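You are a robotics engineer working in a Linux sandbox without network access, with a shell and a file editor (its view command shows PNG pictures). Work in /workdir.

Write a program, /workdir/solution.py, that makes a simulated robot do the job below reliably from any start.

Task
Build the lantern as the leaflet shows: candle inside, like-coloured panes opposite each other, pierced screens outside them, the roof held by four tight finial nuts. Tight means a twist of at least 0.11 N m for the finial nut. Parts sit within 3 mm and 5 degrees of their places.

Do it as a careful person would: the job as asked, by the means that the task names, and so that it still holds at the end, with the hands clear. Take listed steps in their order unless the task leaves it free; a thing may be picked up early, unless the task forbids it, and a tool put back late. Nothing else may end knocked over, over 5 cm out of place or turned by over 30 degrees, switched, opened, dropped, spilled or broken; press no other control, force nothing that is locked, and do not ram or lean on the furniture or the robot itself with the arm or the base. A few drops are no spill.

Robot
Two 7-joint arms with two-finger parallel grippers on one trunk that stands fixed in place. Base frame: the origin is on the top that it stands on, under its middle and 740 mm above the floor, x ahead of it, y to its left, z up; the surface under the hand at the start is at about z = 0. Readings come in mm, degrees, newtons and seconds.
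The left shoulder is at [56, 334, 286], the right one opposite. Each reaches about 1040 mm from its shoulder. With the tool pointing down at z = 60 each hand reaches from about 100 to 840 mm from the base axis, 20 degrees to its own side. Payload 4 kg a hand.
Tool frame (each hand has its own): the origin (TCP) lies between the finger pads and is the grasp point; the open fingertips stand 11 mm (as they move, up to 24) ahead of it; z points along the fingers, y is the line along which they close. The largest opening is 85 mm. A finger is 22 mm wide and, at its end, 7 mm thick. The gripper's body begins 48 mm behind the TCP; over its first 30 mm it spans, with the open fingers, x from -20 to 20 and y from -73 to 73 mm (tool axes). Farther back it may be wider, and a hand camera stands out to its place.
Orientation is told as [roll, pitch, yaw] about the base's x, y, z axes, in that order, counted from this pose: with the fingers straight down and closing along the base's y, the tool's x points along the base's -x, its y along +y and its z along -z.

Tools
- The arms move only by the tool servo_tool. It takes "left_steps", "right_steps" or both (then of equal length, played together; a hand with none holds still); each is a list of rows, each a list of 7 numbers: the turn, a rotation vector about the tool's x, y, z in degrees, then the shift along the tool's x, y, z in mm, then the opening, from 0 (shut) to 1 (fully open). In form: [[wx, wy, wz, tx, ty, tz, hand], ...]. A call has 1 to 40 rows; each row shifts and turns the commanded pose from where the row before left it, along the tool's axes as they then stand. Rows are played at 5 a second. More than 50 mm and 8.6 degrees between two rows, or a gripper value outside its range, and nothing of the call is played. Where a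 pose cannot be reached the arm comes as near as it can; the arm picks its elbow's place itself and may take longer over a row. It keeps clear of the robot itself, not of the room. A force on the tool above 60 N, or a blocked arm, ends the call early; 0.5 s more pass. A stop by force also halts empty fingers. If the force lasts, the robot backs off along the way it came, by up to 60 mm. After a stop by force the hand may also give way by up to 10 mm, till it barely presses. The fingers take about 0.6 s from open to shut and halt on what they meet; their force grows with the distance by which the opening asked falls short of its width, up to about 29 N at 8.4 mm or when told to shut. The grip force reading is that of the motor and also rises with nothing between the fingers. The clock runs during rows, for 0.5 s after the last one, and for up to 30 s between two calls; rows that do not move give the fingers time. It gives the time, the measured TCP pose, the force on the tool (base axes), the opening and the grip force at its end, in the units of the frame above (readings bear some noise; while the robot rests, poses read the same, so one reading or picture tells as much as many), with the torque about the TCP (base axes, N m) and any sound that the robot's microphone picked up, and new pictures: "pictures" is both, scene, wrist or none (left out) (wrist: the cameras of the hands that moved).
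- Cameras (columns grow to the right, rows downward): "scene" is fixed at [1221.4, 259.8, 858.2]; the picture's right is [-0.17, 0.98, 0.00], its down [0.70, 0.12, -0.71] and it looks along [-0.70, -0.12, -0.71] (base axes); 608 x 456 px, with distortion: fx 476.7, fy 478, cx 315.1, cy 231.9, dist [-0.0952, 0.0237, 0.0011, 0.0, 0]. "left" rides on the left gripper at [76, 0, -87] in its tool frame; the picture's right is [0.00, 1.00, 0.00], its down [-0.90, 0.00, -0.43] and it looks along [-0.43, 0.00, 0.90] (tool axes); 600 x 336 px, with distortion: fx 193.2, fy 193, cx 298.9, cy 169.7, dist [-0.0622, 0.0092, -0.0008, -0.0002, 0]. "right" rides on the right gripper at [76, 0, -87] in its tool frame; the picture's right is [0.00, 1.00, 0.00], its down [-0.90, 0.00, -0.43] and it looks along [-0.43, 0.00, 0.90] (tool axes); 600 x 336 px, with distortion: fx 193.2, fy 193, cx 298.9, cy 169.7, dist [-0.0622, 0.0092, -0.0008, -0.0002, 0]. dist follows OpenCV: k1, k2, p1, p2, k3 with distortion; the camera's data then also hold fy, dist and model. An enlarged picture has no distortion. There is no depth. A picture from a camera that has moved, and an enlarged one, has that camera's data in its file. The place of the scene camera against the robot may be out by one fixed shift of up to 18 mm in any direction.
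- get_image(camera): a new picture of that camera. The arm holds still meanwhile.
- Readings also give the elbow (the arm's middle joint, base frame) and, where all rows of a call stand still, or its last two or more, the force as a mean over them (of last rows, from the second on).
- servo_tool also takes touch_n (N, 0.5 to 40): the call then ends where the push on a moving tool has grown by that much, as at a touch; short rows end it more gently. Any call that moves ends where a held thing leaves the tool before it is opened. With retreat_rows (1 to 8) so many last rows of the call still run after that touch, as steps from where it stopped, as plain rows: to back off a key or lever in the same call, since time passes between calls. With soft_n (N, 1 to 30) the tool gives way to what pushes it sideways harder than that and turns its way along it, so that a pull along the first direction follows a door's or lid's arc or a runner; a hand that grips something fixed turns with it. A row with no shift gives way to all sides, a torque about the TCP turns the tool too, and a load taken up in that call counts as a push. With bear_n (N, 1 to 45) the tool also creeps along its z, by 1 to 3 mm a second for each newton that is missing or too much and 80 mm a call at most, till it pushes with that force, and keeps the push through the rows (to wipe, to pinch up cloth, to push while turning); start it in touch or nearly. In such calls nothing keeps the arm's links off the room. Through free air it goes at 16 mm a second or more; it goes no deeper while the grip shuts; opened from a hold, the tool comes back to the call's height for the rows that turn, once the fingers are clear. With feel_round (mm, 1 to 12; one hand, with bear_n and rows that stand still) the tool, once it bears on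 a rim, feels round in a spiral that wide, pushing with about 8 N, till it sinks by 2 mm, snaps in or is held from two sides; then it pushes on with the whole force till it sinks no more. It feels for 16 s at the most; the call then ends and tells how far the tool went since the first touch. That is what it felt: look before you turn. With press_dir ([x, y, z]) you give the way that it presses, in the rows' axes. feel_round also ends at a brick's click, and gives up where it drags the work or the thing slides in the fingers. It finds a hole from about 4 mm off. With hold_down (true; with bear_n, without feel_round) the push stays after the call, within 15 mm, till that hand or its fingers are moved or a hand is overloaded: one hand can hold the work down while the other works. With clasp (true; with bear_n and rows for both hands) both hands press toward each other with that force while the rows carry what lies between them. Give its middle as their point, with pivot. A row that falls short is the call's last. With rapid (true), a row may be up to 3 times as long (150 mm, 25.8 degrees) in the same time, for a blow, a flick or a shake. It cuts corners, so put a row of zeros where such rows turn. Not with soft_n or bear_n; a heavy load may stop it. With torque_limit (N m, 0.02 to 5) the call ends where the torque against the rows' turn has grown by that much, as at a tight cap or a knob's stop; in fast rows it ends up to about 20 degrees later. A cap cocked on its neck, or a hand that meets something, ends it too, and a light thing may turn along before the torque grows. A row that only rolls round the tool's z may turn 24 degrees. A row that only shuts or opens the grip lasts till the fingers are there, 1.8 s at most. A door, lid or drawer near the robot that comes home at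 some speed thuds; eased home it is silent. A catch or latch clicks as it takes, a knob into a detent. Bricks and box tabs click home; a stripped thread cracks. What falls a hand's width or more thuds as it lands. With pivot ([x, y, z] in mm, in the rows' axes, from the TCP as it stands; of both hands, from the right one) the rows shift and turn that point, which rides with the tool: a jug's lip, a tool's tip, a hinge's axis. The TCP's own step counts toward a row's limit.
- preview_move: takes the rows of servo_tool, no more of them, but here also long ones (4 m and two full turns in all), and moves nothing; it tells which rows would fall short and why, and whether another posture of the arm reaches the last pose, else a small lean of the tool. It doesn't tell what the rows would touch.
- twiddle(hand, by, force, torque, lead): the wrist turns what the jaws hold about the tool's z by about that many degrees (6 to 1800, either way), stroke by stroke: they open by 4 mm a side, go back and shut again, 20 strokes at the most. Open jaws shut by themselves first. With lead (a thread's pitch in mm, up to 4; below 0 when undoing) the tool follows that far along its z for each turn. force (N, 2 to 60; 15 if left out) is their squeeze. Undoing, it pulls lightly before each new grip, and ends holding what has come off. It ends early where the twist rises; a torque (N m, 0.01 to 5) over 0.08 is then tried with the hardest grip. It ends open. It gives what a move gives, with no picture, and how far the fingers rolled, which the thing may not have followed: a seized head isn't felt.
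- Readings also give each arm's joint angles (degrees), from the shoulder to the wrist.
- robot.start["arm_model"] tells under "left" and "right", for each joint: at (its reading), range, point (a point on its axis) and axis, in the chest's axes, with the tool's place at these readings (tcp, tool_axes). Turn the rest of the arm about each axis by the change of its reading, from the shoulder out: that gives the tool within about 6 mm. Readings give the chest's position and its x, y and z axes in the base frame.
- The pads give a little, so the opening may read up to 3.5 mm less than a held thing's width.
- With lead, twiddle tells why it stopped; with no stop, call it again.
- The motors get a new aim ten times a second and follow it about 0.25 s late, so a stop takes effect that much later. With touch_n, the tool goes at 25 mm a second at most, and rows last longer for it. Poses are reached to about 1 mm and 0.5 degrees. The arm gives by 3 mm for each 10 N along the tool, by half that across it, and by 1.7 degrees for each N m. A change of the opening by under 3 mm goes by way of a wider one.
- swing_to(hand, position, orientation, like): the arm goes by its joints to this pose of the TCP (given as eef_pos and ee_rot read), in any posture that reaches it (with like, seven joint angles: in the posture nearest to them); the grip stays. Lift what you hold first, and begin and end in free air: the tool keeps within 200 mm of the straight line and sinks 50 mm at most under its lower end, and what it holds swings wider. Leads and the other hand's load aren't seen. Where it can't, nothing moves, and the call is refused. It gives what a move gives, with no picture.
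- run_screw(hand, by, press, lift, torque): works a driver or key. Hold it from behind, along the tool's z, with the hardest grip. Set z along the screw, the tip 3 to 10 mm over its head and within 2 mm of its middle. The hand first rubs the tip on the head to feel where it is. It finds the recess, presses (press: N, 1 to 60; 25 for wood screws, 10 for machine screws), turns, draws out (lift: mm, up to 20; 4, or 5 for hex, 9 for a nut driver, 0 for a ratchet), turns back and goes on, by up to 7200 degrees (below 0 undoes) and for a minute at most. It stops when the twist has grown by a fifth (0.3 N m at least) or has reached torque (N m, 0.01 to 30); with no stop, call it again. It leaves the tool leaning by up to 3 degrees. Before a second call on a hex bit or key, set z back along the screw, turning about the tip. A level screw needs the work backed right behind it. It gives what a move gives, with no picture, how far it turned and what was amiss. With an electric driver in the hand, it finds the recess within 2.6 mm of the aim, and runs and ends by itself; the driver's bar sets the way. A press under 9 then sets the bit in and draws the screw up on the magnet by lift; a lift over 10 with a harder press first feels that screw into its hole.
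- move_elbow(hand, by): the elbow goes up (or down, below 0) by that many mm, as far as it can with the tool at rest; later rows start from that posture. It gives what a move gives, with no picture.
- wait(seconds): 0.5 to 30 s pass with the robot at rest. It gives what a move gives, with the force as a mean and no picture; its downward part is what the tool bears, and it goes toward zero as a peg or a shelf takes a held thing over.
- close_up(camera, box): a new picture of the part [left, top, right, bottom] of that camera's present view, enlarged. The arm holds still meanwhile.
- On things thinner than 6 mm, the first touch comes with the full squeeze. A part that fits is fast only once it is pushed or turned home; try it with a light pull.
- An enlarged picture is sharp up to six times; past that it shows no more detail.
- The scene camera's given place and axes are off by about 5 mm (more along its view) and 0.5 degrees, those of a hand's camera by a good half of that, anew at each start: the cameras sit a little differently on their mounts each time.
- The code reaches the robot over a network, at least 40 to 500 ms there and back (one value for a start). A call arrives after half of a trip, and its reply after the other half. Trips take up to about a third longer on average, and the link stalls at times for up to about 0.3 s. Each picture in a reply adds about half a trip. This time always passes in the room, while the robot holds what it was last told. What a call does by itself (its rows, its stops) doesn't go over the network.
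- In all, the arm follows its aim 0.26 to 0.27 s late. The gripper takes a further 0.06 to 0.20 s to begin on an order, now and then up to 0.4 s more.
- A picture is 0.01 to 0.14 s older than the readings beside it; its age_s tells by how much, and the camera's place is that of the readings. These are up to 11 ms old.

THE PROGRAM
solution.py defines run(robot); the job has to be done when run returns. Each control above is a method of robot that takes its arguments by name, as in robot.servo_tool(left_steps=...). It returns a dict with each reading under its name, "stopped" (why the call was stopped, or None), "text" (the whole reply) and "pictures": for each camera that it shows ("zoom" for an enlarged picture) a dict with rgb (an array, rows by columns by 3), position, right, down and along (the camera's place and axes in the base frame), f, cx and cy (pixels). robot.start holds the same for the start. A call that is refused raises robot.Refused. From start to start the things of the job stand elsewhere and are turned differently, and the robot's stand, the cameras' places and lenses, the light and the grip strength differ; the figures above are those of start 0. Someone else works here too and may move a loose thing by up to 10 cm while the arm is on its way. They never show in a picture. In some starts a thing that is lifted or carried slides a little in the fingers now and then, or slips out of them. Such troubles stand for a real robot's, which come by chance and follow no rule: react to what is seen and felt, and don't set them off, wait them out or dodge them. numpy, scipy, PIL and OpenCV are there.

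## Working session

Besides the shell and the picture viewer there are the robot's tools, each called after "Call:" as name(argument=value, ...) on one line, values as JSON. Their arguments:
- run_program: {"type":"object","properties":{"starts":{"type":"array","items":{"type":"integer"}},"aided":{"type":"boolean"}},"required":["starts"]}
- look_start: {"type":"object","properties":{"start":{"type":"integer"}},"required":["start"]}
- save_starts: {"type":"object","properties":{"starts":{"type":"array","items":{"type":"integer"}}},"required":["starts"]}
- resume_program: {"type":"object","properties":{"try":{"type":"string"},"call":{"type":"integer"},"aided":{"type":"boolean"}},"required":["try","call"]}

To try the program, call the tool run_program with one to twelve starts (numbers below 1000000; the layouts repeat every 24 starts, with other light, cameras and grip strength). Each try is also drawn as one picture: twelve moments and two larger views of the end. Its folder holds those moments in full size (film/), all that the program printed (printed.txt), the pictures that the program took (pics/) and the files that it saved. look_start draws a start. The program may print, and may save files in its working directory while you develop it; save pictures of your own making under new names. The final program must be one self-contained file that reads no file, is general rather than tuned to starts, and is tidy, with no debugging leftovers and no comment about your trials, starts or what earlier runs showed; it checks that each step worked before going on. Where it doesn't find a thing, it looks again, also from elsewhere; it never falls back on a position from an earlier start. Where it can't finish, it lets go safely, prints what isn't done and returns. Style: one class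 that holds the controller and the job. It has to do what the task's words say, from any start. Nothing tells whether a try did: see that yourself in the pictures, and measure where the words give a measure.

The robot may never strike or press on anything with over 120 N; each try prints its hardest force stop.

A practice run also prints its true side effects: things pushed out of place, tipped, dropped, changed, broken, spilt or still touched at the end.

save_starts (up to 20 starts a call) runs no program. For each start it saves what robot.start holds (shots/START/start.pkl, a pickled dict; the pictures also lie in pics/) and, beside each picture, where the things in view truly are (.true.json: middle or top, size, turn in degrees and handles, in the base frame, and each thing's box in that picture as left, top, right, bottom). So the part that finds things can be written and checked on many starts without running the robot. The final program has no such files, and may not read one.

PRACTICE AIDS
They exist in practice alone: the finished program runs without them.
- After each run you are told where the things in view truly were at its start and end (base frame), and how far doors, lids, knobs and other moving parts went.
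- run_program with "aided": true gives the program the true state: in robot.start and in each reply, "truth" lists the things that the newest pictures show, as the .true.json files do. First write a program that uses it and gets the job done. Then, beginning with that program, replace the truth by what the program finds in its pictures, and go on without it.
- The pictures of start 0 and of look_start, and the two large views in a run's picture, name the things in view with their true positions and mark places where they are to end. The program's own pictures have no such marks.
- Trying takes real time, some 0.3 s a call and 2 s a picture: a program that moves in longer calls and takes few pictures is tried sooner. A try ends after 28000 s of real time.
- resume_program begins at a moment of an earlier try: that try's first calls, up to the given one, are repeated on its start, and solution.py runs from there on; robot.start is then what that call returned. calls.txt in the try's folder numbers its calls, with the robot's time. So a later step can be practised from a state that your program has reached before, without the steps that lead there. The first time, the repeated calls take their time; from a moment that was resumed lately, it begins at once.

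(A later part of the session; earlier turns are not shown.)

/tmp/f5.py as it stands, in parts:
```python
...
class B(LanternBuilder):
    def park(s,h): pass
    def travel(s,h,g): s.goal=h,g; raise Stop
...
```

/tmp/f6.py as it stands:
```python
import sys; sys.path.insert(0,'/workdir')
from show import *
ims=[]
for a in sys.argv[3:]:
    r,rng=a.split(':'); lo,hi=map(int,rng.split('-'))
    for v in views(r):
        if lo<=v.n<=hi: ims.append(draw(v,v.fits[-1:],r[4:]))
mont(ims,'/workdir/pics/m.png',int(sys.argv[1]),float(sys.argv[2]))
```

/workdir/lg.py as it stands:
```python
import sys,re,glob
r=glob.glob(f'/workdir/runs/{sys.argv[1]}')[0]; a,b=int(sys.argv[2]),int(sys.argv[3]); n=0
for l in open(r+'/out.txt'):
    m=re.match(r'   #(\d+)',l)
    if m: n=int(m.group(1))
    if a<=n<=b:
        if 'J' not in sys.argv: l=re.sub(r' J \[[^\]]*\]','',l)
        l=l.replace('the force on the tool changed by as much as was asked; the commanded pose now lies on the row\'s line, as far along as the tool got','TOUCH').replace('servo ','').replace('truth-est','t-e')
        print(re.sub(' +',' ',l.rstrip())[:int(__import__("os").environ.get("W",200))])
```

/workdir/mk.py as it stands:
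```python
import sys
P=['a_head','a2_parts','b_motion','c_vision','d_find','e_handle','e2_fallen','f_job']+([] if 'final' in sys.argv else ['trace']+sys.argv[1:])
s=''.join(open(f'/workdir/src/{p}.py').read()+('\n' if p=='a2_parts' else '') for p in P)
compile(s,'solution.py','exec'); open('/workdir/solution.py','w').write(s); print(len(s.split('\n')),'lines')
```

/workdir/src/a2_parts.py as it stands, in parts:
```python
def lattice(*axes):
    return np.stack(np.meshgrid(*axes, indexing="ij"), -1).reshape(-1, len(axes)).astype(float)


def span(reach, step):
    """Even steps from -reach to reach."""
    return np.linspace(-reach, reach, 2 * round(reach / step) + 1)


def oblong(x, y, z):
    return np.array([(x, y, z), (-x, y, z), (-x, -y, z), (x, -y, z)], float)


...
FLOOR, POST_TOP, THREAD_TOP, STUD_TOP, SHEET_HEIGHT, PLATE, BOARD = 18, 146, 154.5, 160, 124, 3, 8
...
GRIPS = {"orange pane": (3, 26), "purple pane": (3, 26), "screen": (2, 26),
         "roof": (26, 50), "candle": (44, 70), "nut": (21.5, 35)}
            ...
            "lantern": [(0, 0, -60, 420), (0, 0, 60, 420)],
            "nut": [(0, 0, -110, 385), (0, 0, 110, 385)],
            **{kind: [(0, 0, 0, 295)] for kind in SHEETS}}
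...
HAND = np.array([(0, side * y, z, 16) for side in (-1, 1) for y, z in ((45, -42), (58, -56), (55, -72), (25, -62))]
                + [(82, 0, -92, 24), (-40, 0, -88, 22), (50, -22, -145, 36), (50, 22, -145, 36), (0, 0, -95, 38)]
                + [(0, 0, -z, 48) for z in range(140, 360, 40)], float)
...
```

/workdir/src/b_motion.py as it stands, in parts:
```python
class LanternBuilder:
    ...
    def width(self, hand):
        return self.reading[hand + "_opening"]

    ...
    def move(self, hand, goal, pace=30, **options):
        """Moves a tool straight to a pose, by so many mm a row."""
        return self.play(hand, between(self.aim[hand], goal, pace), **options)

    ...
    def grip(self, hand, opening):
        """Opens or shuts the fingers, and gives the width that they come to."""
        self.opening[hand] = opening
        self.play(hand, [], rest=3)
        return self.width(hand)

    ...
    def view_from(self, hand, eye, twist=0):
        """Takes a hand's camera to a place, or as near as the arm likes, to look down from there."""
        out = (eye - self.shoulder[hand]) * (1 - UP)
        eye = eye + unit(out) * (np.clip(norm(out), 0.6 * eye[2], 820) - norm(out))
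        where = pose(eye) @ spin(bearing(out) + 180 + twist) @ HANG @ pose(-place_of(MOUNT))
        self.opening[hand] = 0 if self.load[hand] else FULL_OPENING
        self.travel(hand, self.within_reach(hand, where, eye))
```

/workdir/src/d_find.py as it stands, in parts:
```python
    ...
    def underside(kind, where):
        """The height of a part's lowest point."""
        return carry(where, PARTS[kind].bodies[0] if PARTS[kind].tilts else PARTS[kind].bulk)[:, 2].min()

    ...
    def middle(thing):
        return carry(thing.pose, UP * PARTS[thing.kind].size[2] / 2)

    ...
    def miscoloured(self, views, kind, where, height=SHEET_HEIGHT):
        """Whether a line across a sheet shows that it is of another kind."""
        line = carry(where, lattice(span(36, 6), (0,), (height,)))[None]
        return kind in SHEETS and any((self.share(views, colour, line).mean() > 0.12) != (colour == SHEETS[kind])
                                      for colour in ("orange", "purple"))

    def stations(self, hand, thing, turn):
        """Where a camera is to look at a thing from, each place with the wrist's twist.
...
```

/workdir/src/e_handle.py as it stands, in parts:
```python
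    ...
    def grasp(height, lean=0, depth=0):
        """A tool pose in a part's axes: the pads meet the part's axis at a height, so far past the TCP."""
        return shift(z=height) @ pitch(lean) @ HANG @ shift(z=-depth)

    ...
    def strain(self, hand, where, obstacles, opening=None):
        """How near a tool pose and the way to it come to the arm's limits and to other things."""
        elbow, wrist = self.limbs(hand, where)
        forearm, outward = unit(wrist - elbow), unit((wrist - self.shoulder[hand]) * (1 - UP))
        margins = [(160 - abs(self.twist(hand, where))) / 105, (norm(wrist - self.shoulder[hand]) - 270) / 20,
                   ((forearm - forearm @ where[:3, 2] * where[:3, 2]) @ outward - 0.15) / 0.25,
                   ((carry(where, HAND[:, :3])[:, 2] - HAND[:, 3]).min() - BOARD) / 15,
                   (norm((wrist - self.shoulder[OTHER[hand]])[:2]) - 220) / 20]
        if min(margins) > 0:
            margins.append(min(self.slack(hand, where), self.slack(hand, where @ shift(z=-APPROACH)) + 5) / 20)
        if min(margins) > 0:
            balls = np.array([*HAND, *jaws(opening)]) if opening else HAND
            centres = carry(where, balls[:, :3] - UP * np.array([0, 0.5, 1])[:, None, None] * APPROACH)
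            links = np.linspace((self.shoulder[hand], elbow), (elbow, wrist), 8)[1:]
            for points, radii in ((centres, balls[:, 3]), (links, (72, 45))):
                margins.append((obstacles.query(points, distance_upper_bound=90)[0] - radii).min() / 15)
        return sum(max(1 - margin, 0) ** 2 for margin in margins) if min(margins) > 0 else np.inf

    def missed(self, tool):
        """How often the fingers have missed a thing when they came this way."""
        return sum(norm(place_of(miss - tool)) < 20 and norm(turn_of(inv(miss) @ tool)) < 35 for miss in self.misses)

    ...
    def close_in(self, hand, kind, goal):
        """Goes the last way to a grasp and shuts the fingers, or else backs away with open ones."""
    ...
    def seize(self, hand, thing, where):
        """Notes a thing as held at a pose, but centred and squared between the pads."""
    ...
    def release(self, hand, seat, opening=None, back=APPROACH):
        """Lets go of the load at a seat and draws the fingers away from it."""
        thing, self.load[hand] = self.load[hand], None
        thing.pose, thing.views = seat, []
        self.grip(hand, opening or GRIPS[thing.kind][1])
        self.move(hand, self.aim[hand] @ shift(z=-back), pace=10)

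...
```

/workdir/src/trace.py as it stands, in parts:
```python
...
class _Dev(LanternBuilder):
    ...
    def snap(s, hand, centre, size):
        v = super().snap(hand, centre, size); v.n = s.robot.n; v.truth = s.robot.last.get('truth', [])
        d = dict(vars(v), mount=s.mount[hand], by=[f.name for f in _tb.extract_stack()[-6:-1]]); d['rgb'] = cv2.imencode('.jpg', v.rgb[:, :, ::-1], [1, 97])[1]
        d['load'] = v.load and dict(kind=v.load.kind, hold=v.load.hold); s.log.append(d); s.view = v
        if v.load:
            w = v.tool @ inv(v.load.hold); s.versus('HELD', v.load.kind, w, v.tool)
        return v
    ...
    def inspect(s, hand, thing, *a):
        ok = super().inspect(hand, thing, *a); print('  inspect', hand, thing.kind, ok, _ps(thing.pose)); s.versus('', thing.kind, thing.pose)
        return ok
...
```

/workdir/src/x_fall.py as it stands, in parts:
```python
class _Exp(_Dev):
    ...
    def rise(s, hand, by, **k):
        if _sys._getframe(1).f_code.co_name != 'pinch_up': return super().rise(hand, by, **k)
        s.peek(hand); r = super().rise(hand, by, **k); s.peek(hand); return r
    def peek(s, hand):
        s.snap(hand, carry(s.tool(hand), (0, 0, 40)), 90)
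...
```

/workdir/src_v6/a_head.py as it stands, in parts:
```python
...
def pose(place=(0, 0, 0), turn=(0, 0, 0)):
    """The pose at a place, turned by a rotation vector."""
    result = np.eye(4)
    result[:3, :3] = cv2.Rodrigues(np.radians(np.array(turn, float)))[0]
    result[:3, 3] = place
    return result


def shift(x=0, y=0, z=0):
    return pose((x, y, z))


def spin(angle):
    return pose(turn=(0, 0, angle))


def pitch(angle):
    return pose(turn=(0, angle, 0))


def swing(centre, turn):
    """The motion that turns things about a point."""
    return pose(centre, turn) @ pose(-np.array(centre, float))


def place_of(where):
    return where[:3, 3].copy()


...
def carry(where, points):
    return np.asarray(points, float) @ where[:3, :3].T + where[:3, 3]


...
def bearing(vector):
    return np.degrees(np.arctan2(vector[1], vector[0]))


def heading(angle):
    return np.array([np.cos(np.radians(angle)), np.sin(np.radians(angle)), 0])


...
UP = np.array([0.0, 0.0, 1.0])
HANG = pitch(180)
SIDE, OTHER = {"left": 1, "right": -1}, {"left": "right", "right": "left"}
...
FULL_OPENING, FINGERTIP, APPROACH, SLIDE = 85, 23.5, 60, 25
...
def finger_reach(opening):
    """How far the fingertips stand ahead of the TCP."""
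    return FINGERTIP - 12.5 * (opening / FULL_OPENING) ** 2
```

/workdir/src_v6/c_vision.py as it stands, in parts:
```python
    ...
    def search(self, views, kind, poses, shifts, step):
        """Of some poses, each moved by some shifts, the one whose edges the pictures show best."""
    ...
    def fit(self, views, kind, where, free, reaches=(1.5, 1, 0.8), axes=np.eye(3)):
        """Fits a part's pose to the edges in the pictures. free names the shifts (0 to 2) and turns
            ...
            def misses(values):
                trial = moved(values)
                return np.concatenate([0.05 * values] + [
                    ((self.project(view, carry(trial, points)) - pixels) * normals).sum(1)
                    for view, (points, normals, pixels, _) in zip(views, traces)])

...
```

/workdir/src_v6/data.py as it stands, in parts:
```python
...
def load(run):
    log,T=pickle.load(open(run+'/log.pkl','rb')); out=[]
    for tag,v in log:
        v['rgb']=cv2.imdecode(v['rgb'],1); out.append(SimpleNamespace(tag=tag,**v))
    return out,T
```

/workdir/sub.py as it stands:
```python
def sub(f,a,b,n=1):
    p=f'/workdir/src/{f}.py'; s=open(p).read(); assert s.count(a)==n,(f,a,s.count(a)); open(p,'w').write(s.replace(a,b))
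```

```bash
cd /workdir && python3 - <<'EOF'
from sub import sub
sub('e_handle','(norm(wrist - self.shoulder[hand]) - 270) / 20','(norm(wrist - self.shoulder[hand]) - 240) / 20')
sub('a2_parts','''            "nut": [(0, 0, -110''','''            "toppled": [(twist, 110, aside, 400) for twist in (-90, 90) for aside in (-80, 80)],
            "nut": [(0, 0, -110''')
EOF
cat > src/e2_fallen.py <<'EOF'

    # ---- Retrieving a sheet that has toppled ----

    def find_toppled(self, hand, sheet):
        """Looks for a sheet that leans or lies round its last place; tells whether it is there."""
        kind, centre, views = "toppled", self.middle(sheet) * (1 - UP), []
        for eye, twist in self.stations(hand, SimpleNamespace(kind=kind, pose=sheet.pose), 0):
            self.view_from(hand, eye, twist)
            views.append(self.snap(hand, centre + 30 * UP, 120))
        for turn in (0, 30, -30, 60, -60, 90):
            way, fits = spin(bearing(sheet.pose[:, 0]) + turn), []
            shifts = carry(way, lattice(span(35, 5), span(110, 5), range(1, 30, 7)))
            for tilts in np.arange(15, 165, 5).reshape(-1, 3):
                poses = [way @ spin(yaw) @ pose(turn=(tilt, 0, 0)) @ shift(z=-SHEET_HEIGHT / 2)
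                         for tilt, yaw in product(tilts, span(15, 5))]
                poses = [pose(centre - UP * self.underside(kind, where)) @ where for where in poses]
                where = self.fit(views, kind, self.search(views, kind, poses, shifts, 5), range(6), (6, 4, 3, 2, 1.2))
                if abs(where[2, 1]) > 0.15 and not self.miscoloured(views, sheet.kind, where, 60):
                    fits.append((np.mean([self.match(view, kind, where) for view in views]), where))
            match, where = max(fits, key=lambda fit: fit[0], default=(0, None))
            if match > 0.5:
                sheet.pose = where
                return True
        return False

    @staticmethod
    def pinches():
        """Yields holds on a sheet's edges, each with a cost, and the tool pose and the opening to begin with:
        the fingers may come at a slant to the sheet, which then swings into line as they shut and rise."""
        for turn, depth, lean, slant, flip in product(
                range(0, 360, 90), (8, 14, 22), span(45, 15), span(60, 10), (0, 180)):
            out, length = (45, SHEET_HEIGHT / 2) if turn % 180 else (SHEET_HEIGHT / 2, 45)
            reach = depth * heading(lean)[0] + 11 * abs(heading(lean)[1])
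            over = (reach * abs(heading(slant)[1]) + 5) / heading(slant)[0]
            opening, aside = over + 6, np.sign(slant) * (over - 4) / 2
            for along in span(length - 16, 10):
                edge = shift(z=SHEET_HEIGHT / 2) @ pitch(turn) @ shift(along, 0, out) @ HANG
                fingers = pitch(lean) @ shift(z=depth - finger_reach(opening)) @ spin(flip)
                cost = (slant / 50) ** 2 + (lean / 60) ** 2 + (along / 80) ** 2 + 16 / depth
                yield cost, edge @ fingers, edge @ pose(turn=(slant, 0, 0)) @ shift(y=aside) @ fingers, opening

    def pinch_up(self, sheet):
        """Picks a toppled sheet up by an edge that stands free, and gives the hand that holds it.
        The fingers follow it with a light squeeze till it is clear, so that it can't lever the rack."""
        obstacles, best, way = self.obstacles(sheet), np.inf, None
        for cost, hold, start, opening in sorted(self.pinches(), key=lambda pinch: pinch[0]):
            tool = sheet.pose @ start
            tips = carry(tool, oblong(11, opening / 2 + 7, finger_reach(opening)))
            for hand in SIDE:
                if cost < best and tool[2, 2] < -0.4 and tips[:, 2].min() > 0:
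                    total = cost + self.strain(hand, tool, obstacles, opening) + self.missed(tool)
                    if total < best:
                        best, way = total, (hand, hold, tool, opening)
        if way is None:
            raise RuntimeError(f"no finger gets under the {sheet.kind}")
        hand, sheet.hold, tool, opening = way
        self.misses.append(tool)
        self.park(OTHER[hand])
        self.opening[hand] = opening
        self.travel(hand, tool @ shift(z=-APPROACH))
        if not self.move(hand, tool, pace=4, touch_n=4):
            self.move(hand, self.aim[hand] @ shift(z=-1.5))
        held = self.tool(hand) @ inv(sheet.hold)
        clear = self.ceiling - self.underside(sheet.kind, held)
        for lift in np.diff(np.linspace(0, clear, 25), prepend=0):
            self.rise(hand, lift, pace=5)
            while 0 < self.opening[hand] > self.width(hand) - 2:
                self.grip(hand, max(self.opening[hand] - 3.2, 0))
        if self.grip(hand, 0) < 0.45 * GRIPS[sheet.kind][0]:
            raise RuntimeError(f"the fingers missed the {sheet.kind}")
        sheet.pose, self.load[hand] = shift(z=clear - self.ceiling + 35) @ held, sheet
        return hand

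    def pass_sheet(self, giver):
        """Holds a sheet out for the other hand, which looks at it from both sides and takes it by an end."""
        sheet, hand, kind = self.load[giver], OTHER[giver], "toppled"
        ends = [shift(z=SHEET_HEIGHT / 2) @ pitch(turn) @ spin(flip) @ shift(z=-SHEET_HEIGHT / 2)
                for turn, flip in product((0, 180), (0, 180))]
        near, hold, obstacles = cKDTree(carry(sheet.hold, HAND[:, :3])), self.grasp(105), self.obstacles(sheet)
        end = max(ends, key=lambda end: near.query(carry(end @ hold, HAND[:, :3]))[0].mean())
        sheet.pose, sheet.hold = sheet.pose @ end, inv(end) @ sheet.hold
        meeting = min((pose((430, 0, 300)) @ spin(yaw) @ pitch(turn) @ shift(z=-SHEET_HEIGHT / 2)
                       for yaw, turn in product((90, -90), range(0, 360, 10))),
                      key=lambda where: sum(self.strain(arm, tool, obstacles) + np.exp(2 * tool[2, 2])
                                            for arm, tool in ((giver, where @ sheet.hold), (hand, where @ hold))))
        self.travel(giver, meeting @ sheet.hold)
        self.opening[hand], views = GRIPS[sheet.kind][1], []
        for aside in (-140, 140):
            self.travel(hand, meeting @ hold @ shift(0, aside, -APPROACH - 50))
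            views.append(self.snap(hand, carry(meeting, UP * SHEET_HEIGHT / 2), 120))
        poses = [swing(place_of(self.tool(giver)), meeting[:3, 1] * angle) @ meeting for angle in span(45, 3)]
        where = self.search(views, kind, poses, lattice(span(39, 3), (0,), span(39, 3)) @ meeting[:3, :3].T, 3)
        where = self.fit(views, kind, where, range(6), (4, 3, 2, 1.2, 0.8))
        if min(self.match(view, kind, where) for view in views) < 0.4:
            raise RuntimeError(f"the {sheet.kind} can't be made out in the fingers")
        self.travel(hand, where @ hold @ shift(z=-APPROACH))
        self.close_in(hand, sheet.kind, where @ hold)
        self.seize(hand, sheet, where)
        self.release(giver, sheet.home)
        self.park(giver)
        return hand
EOF
python3 - <<'EOF'
from sub import sub
sub('x_fall','''    def rise(s, hand, by, **k):
        if _sys._getframe(1).f_code.co_name != 'pinch_up': return super().rise(hand, by, **k)
        s.peek(hand); r = super().rise(hand, by, **k); s.peek(hand); return r
''','''    def rise(s, hand, by, **k):
        r = super().rise(hand, by, **k)
        if _sys._getframe(1).f_code.co_name == 'pinch_up':
            s.cnt = 0 if by == 0 else s.cnt + 1
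            if s.cnt in (0, 3, 7, 24): s.peek(hand); print('     rack', [(t['centre'], t['yaw']) for t in s.view.truth if 'sheet board' in t['name']])
        return r
''')
sub('x_fall',"if not s.inspect(hand, thing): raise RuntimeError('not found')","raise RuntimeError('not found')")
EOF
python3 mk.py x_fall
```

```text
1445 lines
```

Call:
run_program(starts=[0,13,18], aided=true)

```text
start 0: the program ran to its end; ended at 987 s after 411 calls; force stops 0; side effects: none; picture: runs/034_start0/film.png
truly, at the start (base frame, mm): lantern frame middle [372.0, 148.0, 80.0], turned -17.0 degrees; pierced screen middle [281.0, -242.0, 70.0], turned -42.0 degrees; pierced screen middle [316.0, -203.0, 70.0], turned -42.0 degrees; pierced screen middle [351.0, -164.0, 70.0], turned -42.0 degrees; pierced screen middle [386.0, -126.0, 70.0], turned -42.0 degrees; orange pane middle [185.0, -154.0, 70.0], turned -42.0 degrees; purple pane middle [220.0, -115.0, 70.0], turned -42.0 degrees; orange pane middle [255.0, -77.0, 70.0], turned -42.0 degrees; purple pane middle [290.0, -38.0, 70.0], turned -42.0 degrees; pillar candle middle [726.0, 308.0, 51.0], turned -8.0 degrees; lantern roof middle [572.0, 276.0, 48.0], turned -139.0 degrees; finial nut middle [558.0, 141.0, 15.0], turned 70.0 degrees; finial nut middle [603.0, 2.0, 15.0], turned -34.0 degrees; finial nut middle [755.0, 163.0, 23.0], turned 25.0 degrees; finial nut middle [785.0, 102.0, 15.0], turned 142.0 degrees; lantern sheet board middle [286.0, -139.0, 15.0], turned 48.0 degrees
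truly, at the end (base frame, mm): 
TROUBLE 77 practice drop
  toppled True 87 orange pane [(69, [0.0, 47.0], 0)]
  pinch at [-50.    0.   49.9] slant -49 tilt 27 136
TROUBLE 136 the fingers missed the orange pane
  toppled True 147 orange pane [(69, [0.0, 47.0], 0)]
  pinch at [-54.9   0.   70.5] slant -33 tilt 40 189
OK orange pane 2 after 2
TROUBLE 222 practice drop
  toppled True 232 purple pane [(90, [30.0, 33.0], 1)]
  pinch at [-44.8   0.  108. ] slant -40 tilt 50 234
TROUBLE 234 the right arm could not get to [172. -39.  79.]
  toppled True 245 purple pane [(90, [30.0, 33.0], 1)]
  pinch at [-43.7   0.   52.8] slant -50 tilt 40 292
TROUBLE 292 the fingers missed the purple pane
  toppled True 302 purple pane [(90, [30.0, 33.0], 1)]
  pinch at [-44.8   0.   98.8] slant -40 tilt 50 345
OK purple pane 1 after 3
TROUBLE 398 practice drop
  toppled True 408 screen []
  pinch at [ -0.4   0.  104.9] slant -41 tilt 50 408
TROUBLE 408 no finger gets under the screen
FAILED screen 1
   #411 987s swing r [339.8, -369.9, 375.5] [-0.1, 0.0, -180.0] o 85.2 F [-0.8, 0.5, 0.0] J [-3 -4  5 98  0 86  8] 411 calls

start 13: the program ran to its end; ended at 972 s after 419 calls; force stops 0; side effects: none; picture: runs/034_start13/film.png
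truly, at the start (base frame, mm): lantern frame middle [385.0, 108.0, 80.0], turned 129.0 degrees; pierced screen middle [273.0, -236.0, 70.0], turned -42.0 degrees; pierced screen middle [308.0, -197.0, 70.0], turned -42.0 degrees; pierced screen middle [343.0, -159.0, 70.0], turned -42.0 degrees; pierced screen middle [378.0, -120.0, 70.0], turned -42.0 degrees; orange pane middle [178.0, -147.0, 70.0], turned -42.0 degrees; purple pane middle [213.0, -109.0, 70.0], turned -42.0 degrees; orange pane middle [248.0, -70.0, 70.0], turned -42.0 degrees; purple pane middle [283.0, -32.0, 70.0], turned -42.0 degrees; pillar candle middle [696.0, 410.0, 43.0], turned 176.0 degrees; lantern roof middle [586.0, 260.0, 48.0], turned -137.0 degrees; finial nut middle [553.0, 1.0, 15.0], turned 168.0 degrees; finial nut middle [643.0, 31.0, 15.0], turned -65.0 degrees; finial nut middle [759.0, 122.0, 11.0], turned 39.0 degrees; finial nut middle [722.0, 307.0, 23.0], turned 153.0 degrees; lantern leaflet middle [470.0, 523.0, 133.0], turned 62.0 degrees
truly, at the end (base frame, mm): lantern frame middle [385.0, 108.0, 80.0], turned 129.0 degrees; pierced screen middle [271.0, -238.0, 70.0], turned -40.0 degrees; pierced screen middle [304.0, -200.0, 70.0], turned -40.0 degrees; pierced screen middle [339.0, 71.0, 80.0], turned 129.0 degrees; pierced screen middle [349.0, 154.0, 80.0], turned 39.0 degrees; orange pane middle [417.0, 69.0, 80.0], turned -141.0 degrees; purple pane middle [424.0, 140.0, 80.0], turned -51.0 degrees; orange pane middle [353.0, 148.0, 80.0], turned -141.0 degrees; purple pane middle [346.0, 76.0, 80.0], turned -51.0 degrees; pillar candle middle [696.0, 410.0, 43.0], turned 176.0 degrees; lantern roof middle [586.0, 260.0, 48.0], turned -137.0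 degrees; finial nut middle [553.0, 1.0, 15.0], turned 168.0 degrees; finial nut middle [643.0, 31.0, 15.0], turned -65.0 degrees; finial nut middle [759.0, 122.0, 11.0], turned 39.0 degrees; finial nut middle [722.0, 307.0, 23.0], turned 153.0 degrees; lantern leaflet middle [470.0, 523.0, 133.0], turned 62.0 degrees
TROUBLE 58 practice drop
  toppled True 68 orange pane [(32, [30.0, 137.0], 1)]
  pinch at [-44.8   0.   52.6] slant -27 tilt 33 111
OK orange pane 1 after 1
TROUBLE 202 practice drop
  toppled True 212 screen [(71, [0.0, 44.0], 2)]
  pinch at [53.   0.  82.5] slant -38 tilt 50 257
TROUBLE 257 the fingers missed the screen
  toppled True 267 screen [(71, [0.0, 44.0], 1)]
  pinch at [58.8  0.  47.3] slant -48 tilt 40 309
OK screen 1 after 2
TROUBLE 343 practice drop
  toppled True 353 screen [(51, [8.0, 88.0], 1), (180, [18.0, 142.0], 317)]
  pinch at [45.8  0.  80.6] slant -19 tilt 65 395
OK screen 2 after 1
   #419 972s servo l [440.1, 400.1, 376.2] [0.1, 0.2, -180.0] o 0.1 F [0.2, 0.0, 0.1] J [-13  10  -3  83   0  87  10] 419 calls

start 18: the program ran to its end; ended at 592 s after 216 calls; force stops 0; side effects: none; picture: runs/034_start18/film.png
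truly, at the start (base frame, mm): lantern frame middle [450.0, 45.0, 80.0], turned -102.0 degrees; pierced screen middle [267.0, -234.0, 70.0], turned -44.0 degrees; pierced screen middle [303.0, -196.0, 70.0], turned -44.0 degrees; pierced screen middle [339.0, -159.0, 70.0], turned -44.0 degrees; pierced screen middle [375.0, -122.0, 70.0], turned -44.0 degrees; orange pane middle [174.0, -142.0, 70.0], turned -44.0 degrees; purple pane middle [210.0, -105.0, 70.0], turned -44.0 degrees; orange pane middle [247.0, -68.0, 70.0], turned -44.0 degrees; purple pane middle [283.0, -30.0, 70.0], turned -44.0 degrees; pillar candle middle [677.0, 351.0, 51.0], turned -88.0 degrees; lantern roof middle [572.0, 243.0, 48.0], turned -132.0 degrees; finial nut middle [572.0, -21.0, 15.0], turned 159.0 degrees; finial nut middle [740.0, 76.0, 15.0], turned -71.0 degrees; finial nut middle [723.0, 200.0, 23.0], turned -132.0 degrees; finial nut middle [695.0, 274.0, 23.0], turned 12.0 degrees; lantern sheet board middle [275.0, -132.0, 15.0], turned 46.0 degrees
truly, at the end (base frame, mm): lantern frame middle [450.0, 45.0, 80.0], turned -102.0 degrees; pierced screen middle [266.0, -234.0, 70.0], turned -44.0 degrees; pierced screen middle [303.0, -196.0, 70.0], turned -44.0 degrees; pierced screen middle [339.0, -159.0, 70.0], turned -44.0 degrees; pierced screen middle [394.0, 58.0, 80.0], turned 78.0 degrees; orange pane middle [104.0, -184.0, 6.0], turned -56.0 degrees; purple pane middle [461.0, 95.0, 80.0], turned 168.0 degrees; orange pane middle [400.0, 56.0, 80.0], turned -102.0 degrees; purple pane middle [441.0, -4.0, 80.0], turned 168.0 degrees; pillar candle middle [677.0, 351.0, 51.0], turned -88.0 degrees; lantern roof middle [572.0, 243.0, 48.0], turned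 -132.0 degrees; finial nut middle [572.0, -21.0, 15.0], turned 159.0 degrees; finial nut middle [740.0, 76.0, 15.0], turned -71.0 degrees; finial nut middle [723.0, 200.0, 23.0], turned -132.0 degrees; finial nut middle [695.0, 274.0, 23.0], turned 12.0 degrees; lantern leaflet middle [485.0, 479.0, 133.0], turned 50.0 degrees
TROUBLE 76 practice drop
  toppled True 86 orange pane [(94, [0.0, 13.0], 1)]
TROUBLE 86 no finger gets under the orange pane
FAILED orange pane 2
TROUBLE 136 practice drop
  toppled True 146 screen [(96, [18.0, 34.0], 1)]
  pinch at [43.7  0.  62. ] slant -50 tilt 40 192
OK screen 1 after 1
   #216 592s servo l [440.6, 399.8, 373.6] [0.0, 0.1, -180.0] o 0.2 F [-0.8, 0.2, 0.0] J [11 10 26 84 -4 87 16] 216 calls
```

```bash
cd /workdir; W=130 python3 lg.py 034_start0 87 112 | grep -v match; echo ...; W=130 python3 lg.py 034_start0 147 170| grep -v match; echo ...; W=130 python3 lg.py 034_start0 246 266| grep -v match; echo; W=130 python3 lg.py 034_start13 213 232| grep -v match
```

```text
 #88 218s l [440.0, 400.3, 375.5] [0.4, 0.0, -179.9] o 85.1 F [-0.2, -0.3, 0.5]
 #89 221s r [138.3, -130.1, 94.1] [-27.0, 5.0, 33.5] o 46.3 F [-0.4, -0.7, 0.1]
 #90 224s r [144.6, -145.0, 62.7] [-26.9, 5.0, 33.4] o 46.3 F [0.0, 0.9, 0.8] stopped in row 11 (right hand): TOUCH
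 #91 225s r [144.4, -143.8, 63.8] [-26.9, 5.0, 33.4] o 46.3 F [0.4, -0.3, -0.8]
 #92 226s r [144.4, -143.8, 63.8] [-26.9, 5.0, 33.4] o 46.3 F [-0.8, -1.6, 0.8]
 rack [([286.0, -139.0, 15.0], 48.0)]
 #94 228s r [144.4, -143.8, 63.7] [-26.9, 5.0, 33.4] o 43.4 F [-0.4, 0.3, 0.0]
 #95 229s r [144.4, -143.8, 63.7] [-26.9, 5.0, 33.4] o 40.1 F [0.2, 0.0, -0.1]
 #96 230s r [144.4, -143.8, 63.7] [-26.9, 5.0, 33.4] o 37.3 F [1.1, 0.7, -0.7]
 #97 232s r [144.4, -143.8, 63.6] [-26.9, 5.0, 33.4] o 34.1 F [0.5, -0.1, 0.3]
 #98 233s r [144.4, -143.8, 63.6] [-26.9, 5.0, 33.4] o 30.4 F [0.7, 0.0, -0.4]
 #99 234s r [144.4, -143.8, 63.5] [-26.9, 5.0, 33.4] o 27.4 F [-0.6, -0.6, 0.2]
 #100 236s r [144.4, -143.8, 63.5] [-26.9, 5.0, 33.4] o 24.6 F [0.1, -0.6, 0.6]
 #101 237s r [144.4, -143.8, 63.5] [-26.9, 5.0, 33.4] o 21.3 F [-0.2, -0.4, -0.1]
 #102 238s r [144.2, -144.0, 63.8] [-26.9, 5.0, 33.4] o 18.3 F [-0.7, -0.1, 0.3]
 #103 240s r [144.2, -144.0, 63.7] [-26.9, 5.0, 33.4] o 14.7 F [-0.6, -0.3, -0.1]
 #104 241s r [144.2, -144.0, 63.7] [-26.9, 5.0, 33.4] o 11.3 F [-0.1, -0.5, 1.1]
 #105 242s r [144.2, -144.0, 63.7] [-26.9, 5.0, 33.4] o 8.1 F [0.1, 0.0, -0.3]
 #106 243s r [144.2, -144.0, 63.6] [-26.9, 5.0, 33.4] o 5.2 F [0.6, 0.7, 0.2]
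 #107 246s r [144.2, -144.0, 63.6] [-26.9, 5.0, 33.4] o 2.0 F [-0.4, 0.3, 0.2]
 #108 247s r [144.1, -144.0, 63.5] [-26.9, 5.0, 33.5] o 0.1 F [0.3, -0.2, 0.1]
 #109 248s r [144.4, -144.5, 72.7] [-26.9, 5.0, 33.5] o 0.1 F [-0.4, -0.1, 1.1]
 #110 250s r [144.3, -144.5, 82.1] [-26.9, 5.0, 33.4] o 0.1 F [0.2, -0.2, 0.2]
 #111 251s r [144.3, -144.1, 90.9] [-26.9, 5.0, 33.4] o 0.1 F [0.3, 0.8, 0.0]
 rack [([286.0, -139.0, 15.0], 48.0)]
...
 #148 344s l [440.1, 400.3, 375.5] [-0.1, -0.1, -179.9] o 85.1 F [-0.5, -0.5, -0.1]
 #149 347s r [124.9, -123.0, 77.3] [-37.9, 13.8, 19.9] o 29.4 F [-0.4, -0.7, 0.0]
 #150 351s r [126.4, -161.0, 33.0] [-37.9, 13.8, 19.9] o 29.4 F [-0.5, -0.3, 0.3]
 #151 352s r [126.4, -160.8, 33.1] [-37.9, 13.8, 19.9] o 29.4 F [0.7, -0.8, 0.0]
 rack [([286.0, -139.0, 15.0], 48.0)]
 #153 353s r [126.4, -160.8, 33.1] [-37.9, 13.8, 19.9] o 26.7 F [-0.3, 0.5, 1.0]
 #154 355s r [126.4, -160.8, 33.1] [-37.9, 13.8, 19.9] o 23.7 F [-0.9, 0.0, 0.4]
 #155 356s r [126.4, -160.8, 33.1] [-37.9, 13.8, 19.9] o 20.6 F [-0.1, -0.1, -0.2]
 #156 357s r [126.4, -160.9, 33.2] [-38.0, 13.8, 19.8] o 18.6 F [0.4, 0.0, 0.4]
 #157 359s r [126.2, -160.8, 33.6] [-38.3, 13.6, 19.6] o 18.0 F [-1.5, -1.5, 1.6]
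 #158 360s r [126.3, -160.0, 42.7] [-38.1, 13.7, 19.7] o 14.9 F [0.1, -0.3, 0.1]
 #159 362s r [126.1, -160.2, 42.9] [-38.3, 13.5, 19.5] o 14.7 F [0.4, -1.1, 0.3]
 #160 363s r [126.3, -160.5, 52.1] [-38.1, 13.6, 19.6] o 12.5 F [-0.7, -0.5, 0.8]
 #161 364s r [126.2, -160.8, 52.3] [-38.1, 13.5, 19.9] o 12.2 F [-1.0, -1.0, 1.9]
 #162 366s r [125.9, -161.0, 62.2] [-37.9, 13.7, 19.8] o 9.8 F [-0.2, -0.4, 1.1]
 rack [([286.0, -139.0, 15.0], 48.0)]
 #164 367s r [125.8, -160.7, 71.6] [-37.9, 13.7, 19.9] o 8.4 F [-1.1, -0.5, 0.2]
 #165 369s r [125.7, -160.9, 71.9] [-38.2, 13.5, 19.6] o 7.8 F [-0.4, -2.0, 3.3]
 #166 370s r [125.6, -161.4, 81.5] [-38.1, 13.6, 19.8] o 6.2 F [-1.6, 0.1, 1.1]
 #167 371s r [125.7, -160.8, 91.4] [-38.1, 13.6, 19.8] o 4.6 F [-0.6, -0.6, 1.3]
 #168 377s r [125.5, -160.7, 91.4] [-38.2, 13.5, 19.8] o 4.6 F [-0.7, -1.2, 2.3]
 #169 379s r [125.4, -160.9, 100.0] [-37.9, 13.7, 19.9] o 3.0 F [0.1, -0.7, 0.1]
 rack [([286.0, -139.0, 15.0], 48.0)]
...
 #246 610s l [440.8, 400.5, 375.2] [0.1, 0.3, -179.8] o 0.1 F [-0.1, 0.1, 0.4]
 #247 619s r [220.0, -7.9, 87.9] [40.1, -0.3, -134.4] o 40.4 F [-1.0, 0.0, 1.1]
 #248 623s r [247.0, -34.5, 41.5] [40.0, -0.3, -134.4] o 40.4 F [-0.3, 0.6, 0.6] stopped in row 17 (right hand): TOUCH
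 #249 624s r [246.6, -33.6, 42.9] [40.0, -0.3, -134.4] o 40.4 F [-0.3, -0.1, 0.8]
 #250 625s r [246.7, -33.7, 42.8] [40.0, -0.3, -134.4] o 40.4 F [-0.1, 0.8, 0.5]
 rack [([286.0, -139.0, 15.0], 48.0)]
 #252 627s r [246.7, -33.7, 42.8] [40.0, -0.3, -134.4] o 36.6 F [0.4, -0.5, 0.0]
 #253 628s r [246.7, -33.6, 42.8] [40.0, -0.3, -134.4] o 33.6 F [-0.3, 0.2, -0.8]
 #254 629s r [246.7, -33.6, 42.8] [40.0, -0.3, -134.4] o 30.6 F [-0.4, -0.5, -0.3]
 #255 630s r [246.7, -33.6, 42.8] [40.0, -0.3, -134.4] o 27.8 F [-0.9, -0.4, 0.4]
 #256 632s r [246.7, -33.7, 43.0] [40.2, -0.3, -134.4] o 25.1 F [-0.7, -0.4, 0.9]
 #257 633s r [246.3, -33.4, 43.9] [40.6, -0.2, -134.4] o 24.0 F [-0.2, -0.2, 2.5]
 #258 635s r [245.9, -34.0, 50.7] [40.1, -0.2, -134.3] o 21.1 F [-0.3, 1.1, 0.0] stopped in row 3 (right hand): the held thing lef
 #259 636s r [245.8, -34.1, 50.8] [40.3, -0.2, -134.3] o 20.2 F [0.2, -1.0, 1.7]
 #260 638s r [245.9, -33.9, 56.7] [40.1, -0.2, -134.3] o 20.9 F [1.1, -0.3, 0.3] stopped in row 3 (right hand): the held thing lef
 #261 639s r [245.6, -34.3, 64.5] [40.1, -0.1, -134.3] o 17.7 F [0.0, -0.4, -0.1]
 rack [([286.0, -139.0, 15.0], 48.0)]
 #263 640s r [245.6, -34.4, 65.2] [40.1, -0.1, -134.3] o 14.1 F [-0.2, 0.0, -0.2]
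 #264 642s r [245.6, -34.4, 65.1] [40.1, -0.1, -134.3] o 11.8 F [-0.8, -0.1, -0.4]
 #265 643s r [245.6, -34.4, 65.1] [40.1, -0.1, -134.3] o 8.6 F [-0.2, 0.1, 0.0]
 #266 644s r [245.6, -34.4, 65.0] [40.1, -0.1, -134.3] o 5.5 F [0.1, 0.8, 0.3]

 #213 526s l [439.6, 400.4, 377.0] [-0.1, 0.0, 180.0] o 0.1 F [-0.1, 0.4, -0.2]
 #214 531s r [453.3, -155.4, 198.3] [-49.9, -5.0, -135.4] o 26.7 F [-0.2, 0.4, 0.3]
 #215 533s move_ r [453.5, -155.3, 198.8] [-49.9, -5.0, -135.4] o 26.7 F [-0.3, -0.4, 0.5] right hand out of reach, approached as 
 #216 534s r [451.9, -157.5, 79.9] [-49.1, -10.6, -139.7] o 26.7 F [-0.2, -0.4, -0.5]
 #217 537s r [434.1, -139.7, 57.3] [-49.1, -10.6, -139.7] o 26.3 F [-0.1, 0.9, 1.1] stopped in row 11 (right hand): TOUCH
 #218 538s r [435.4, -141.2, 57.6] [-49.1, -10.6, -139.7] o 26.3 F [0.0, 0.2, 1.0]
 #219 540s r [435.1, -140.9, 57.6] [-49.1, -10.6, -139.7] o 26.3 F [-0.7, 0.0, 0.1]
 rack [([277.0, -134.0, 15.0], 48.0)]
 #221 542s r [435.2, -140.9, 57.5] [-49.1, -10.6, -139.7] o 23.6 F [0.5, 0.1, 0.5]
 #222 543s r [435.2, -140.9, 57.5] [-49.1, -10.6, -139.7] o 19.6 F [-0.7, -1.2, -0.2]
 #223 544s r [435.1, -140.9, 57.5] [-49.1, -10.6, -139.7] o 16.5 F [-0.4, 0.1, -0.2]
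 #224 546s r [435.2, -140.9, 57.5] [-49.1, -10.6, -139.7] o 13.5 F [-0.1, -0.1, 0.3]
 #225 547s r [435.1, -140.9, 57.5] [-49.1, -10.6, -139.7] o 10.6 F [0.3, 0.0, -0.7]
 #226 548s r [435.1, -140.9, 57.4] [-49.1, -10.6, -139.7] o 6.8 F [-0.7, 0.6, 0.7]
 #227 550s r [435.1, -140.9, 57.4] [-49.1, -10.6, -139.7] o 3.8 F [-0.3, 0.1, -1.5]
 #228 551s r [435.1, -140.9, 57.4] [-49.1, -10.6, -139.7] o 0.2 F [-0.9, 0.2, 0.7]
 #229 552s r [435.1, -140.9, 57.4] [-49.1, -10.6, -139.7] o 0.2 F [0.2, 0.4, 0.2]
 #230 554s r [435.5, -140.9, 66.2] [-49.1, -10.6, -139.7] o 0.2 F [0.5, 0.8, -0.4]
 #231 555s r [435.5, -140.9, 74.1] [-49.1, -10.6, -139.7] o 0.2 F [0.6, -0.6, -0.9]
 #232 556s r [435.7, -140.9, 82.7] [-49.1, -10.6, -139.7] o 0.2 F [-0.9, 0.0, -0.1]
 rack [([277.0, -134.0, 15.0], 48.0)]
```

```bash
cd /workdir && python3 /tmp/f6.py 5 0.6 034_start0:87-136 034_start0:247-292 034_start13:212-257 034_start0:400-408
```

```text
(no output)
```

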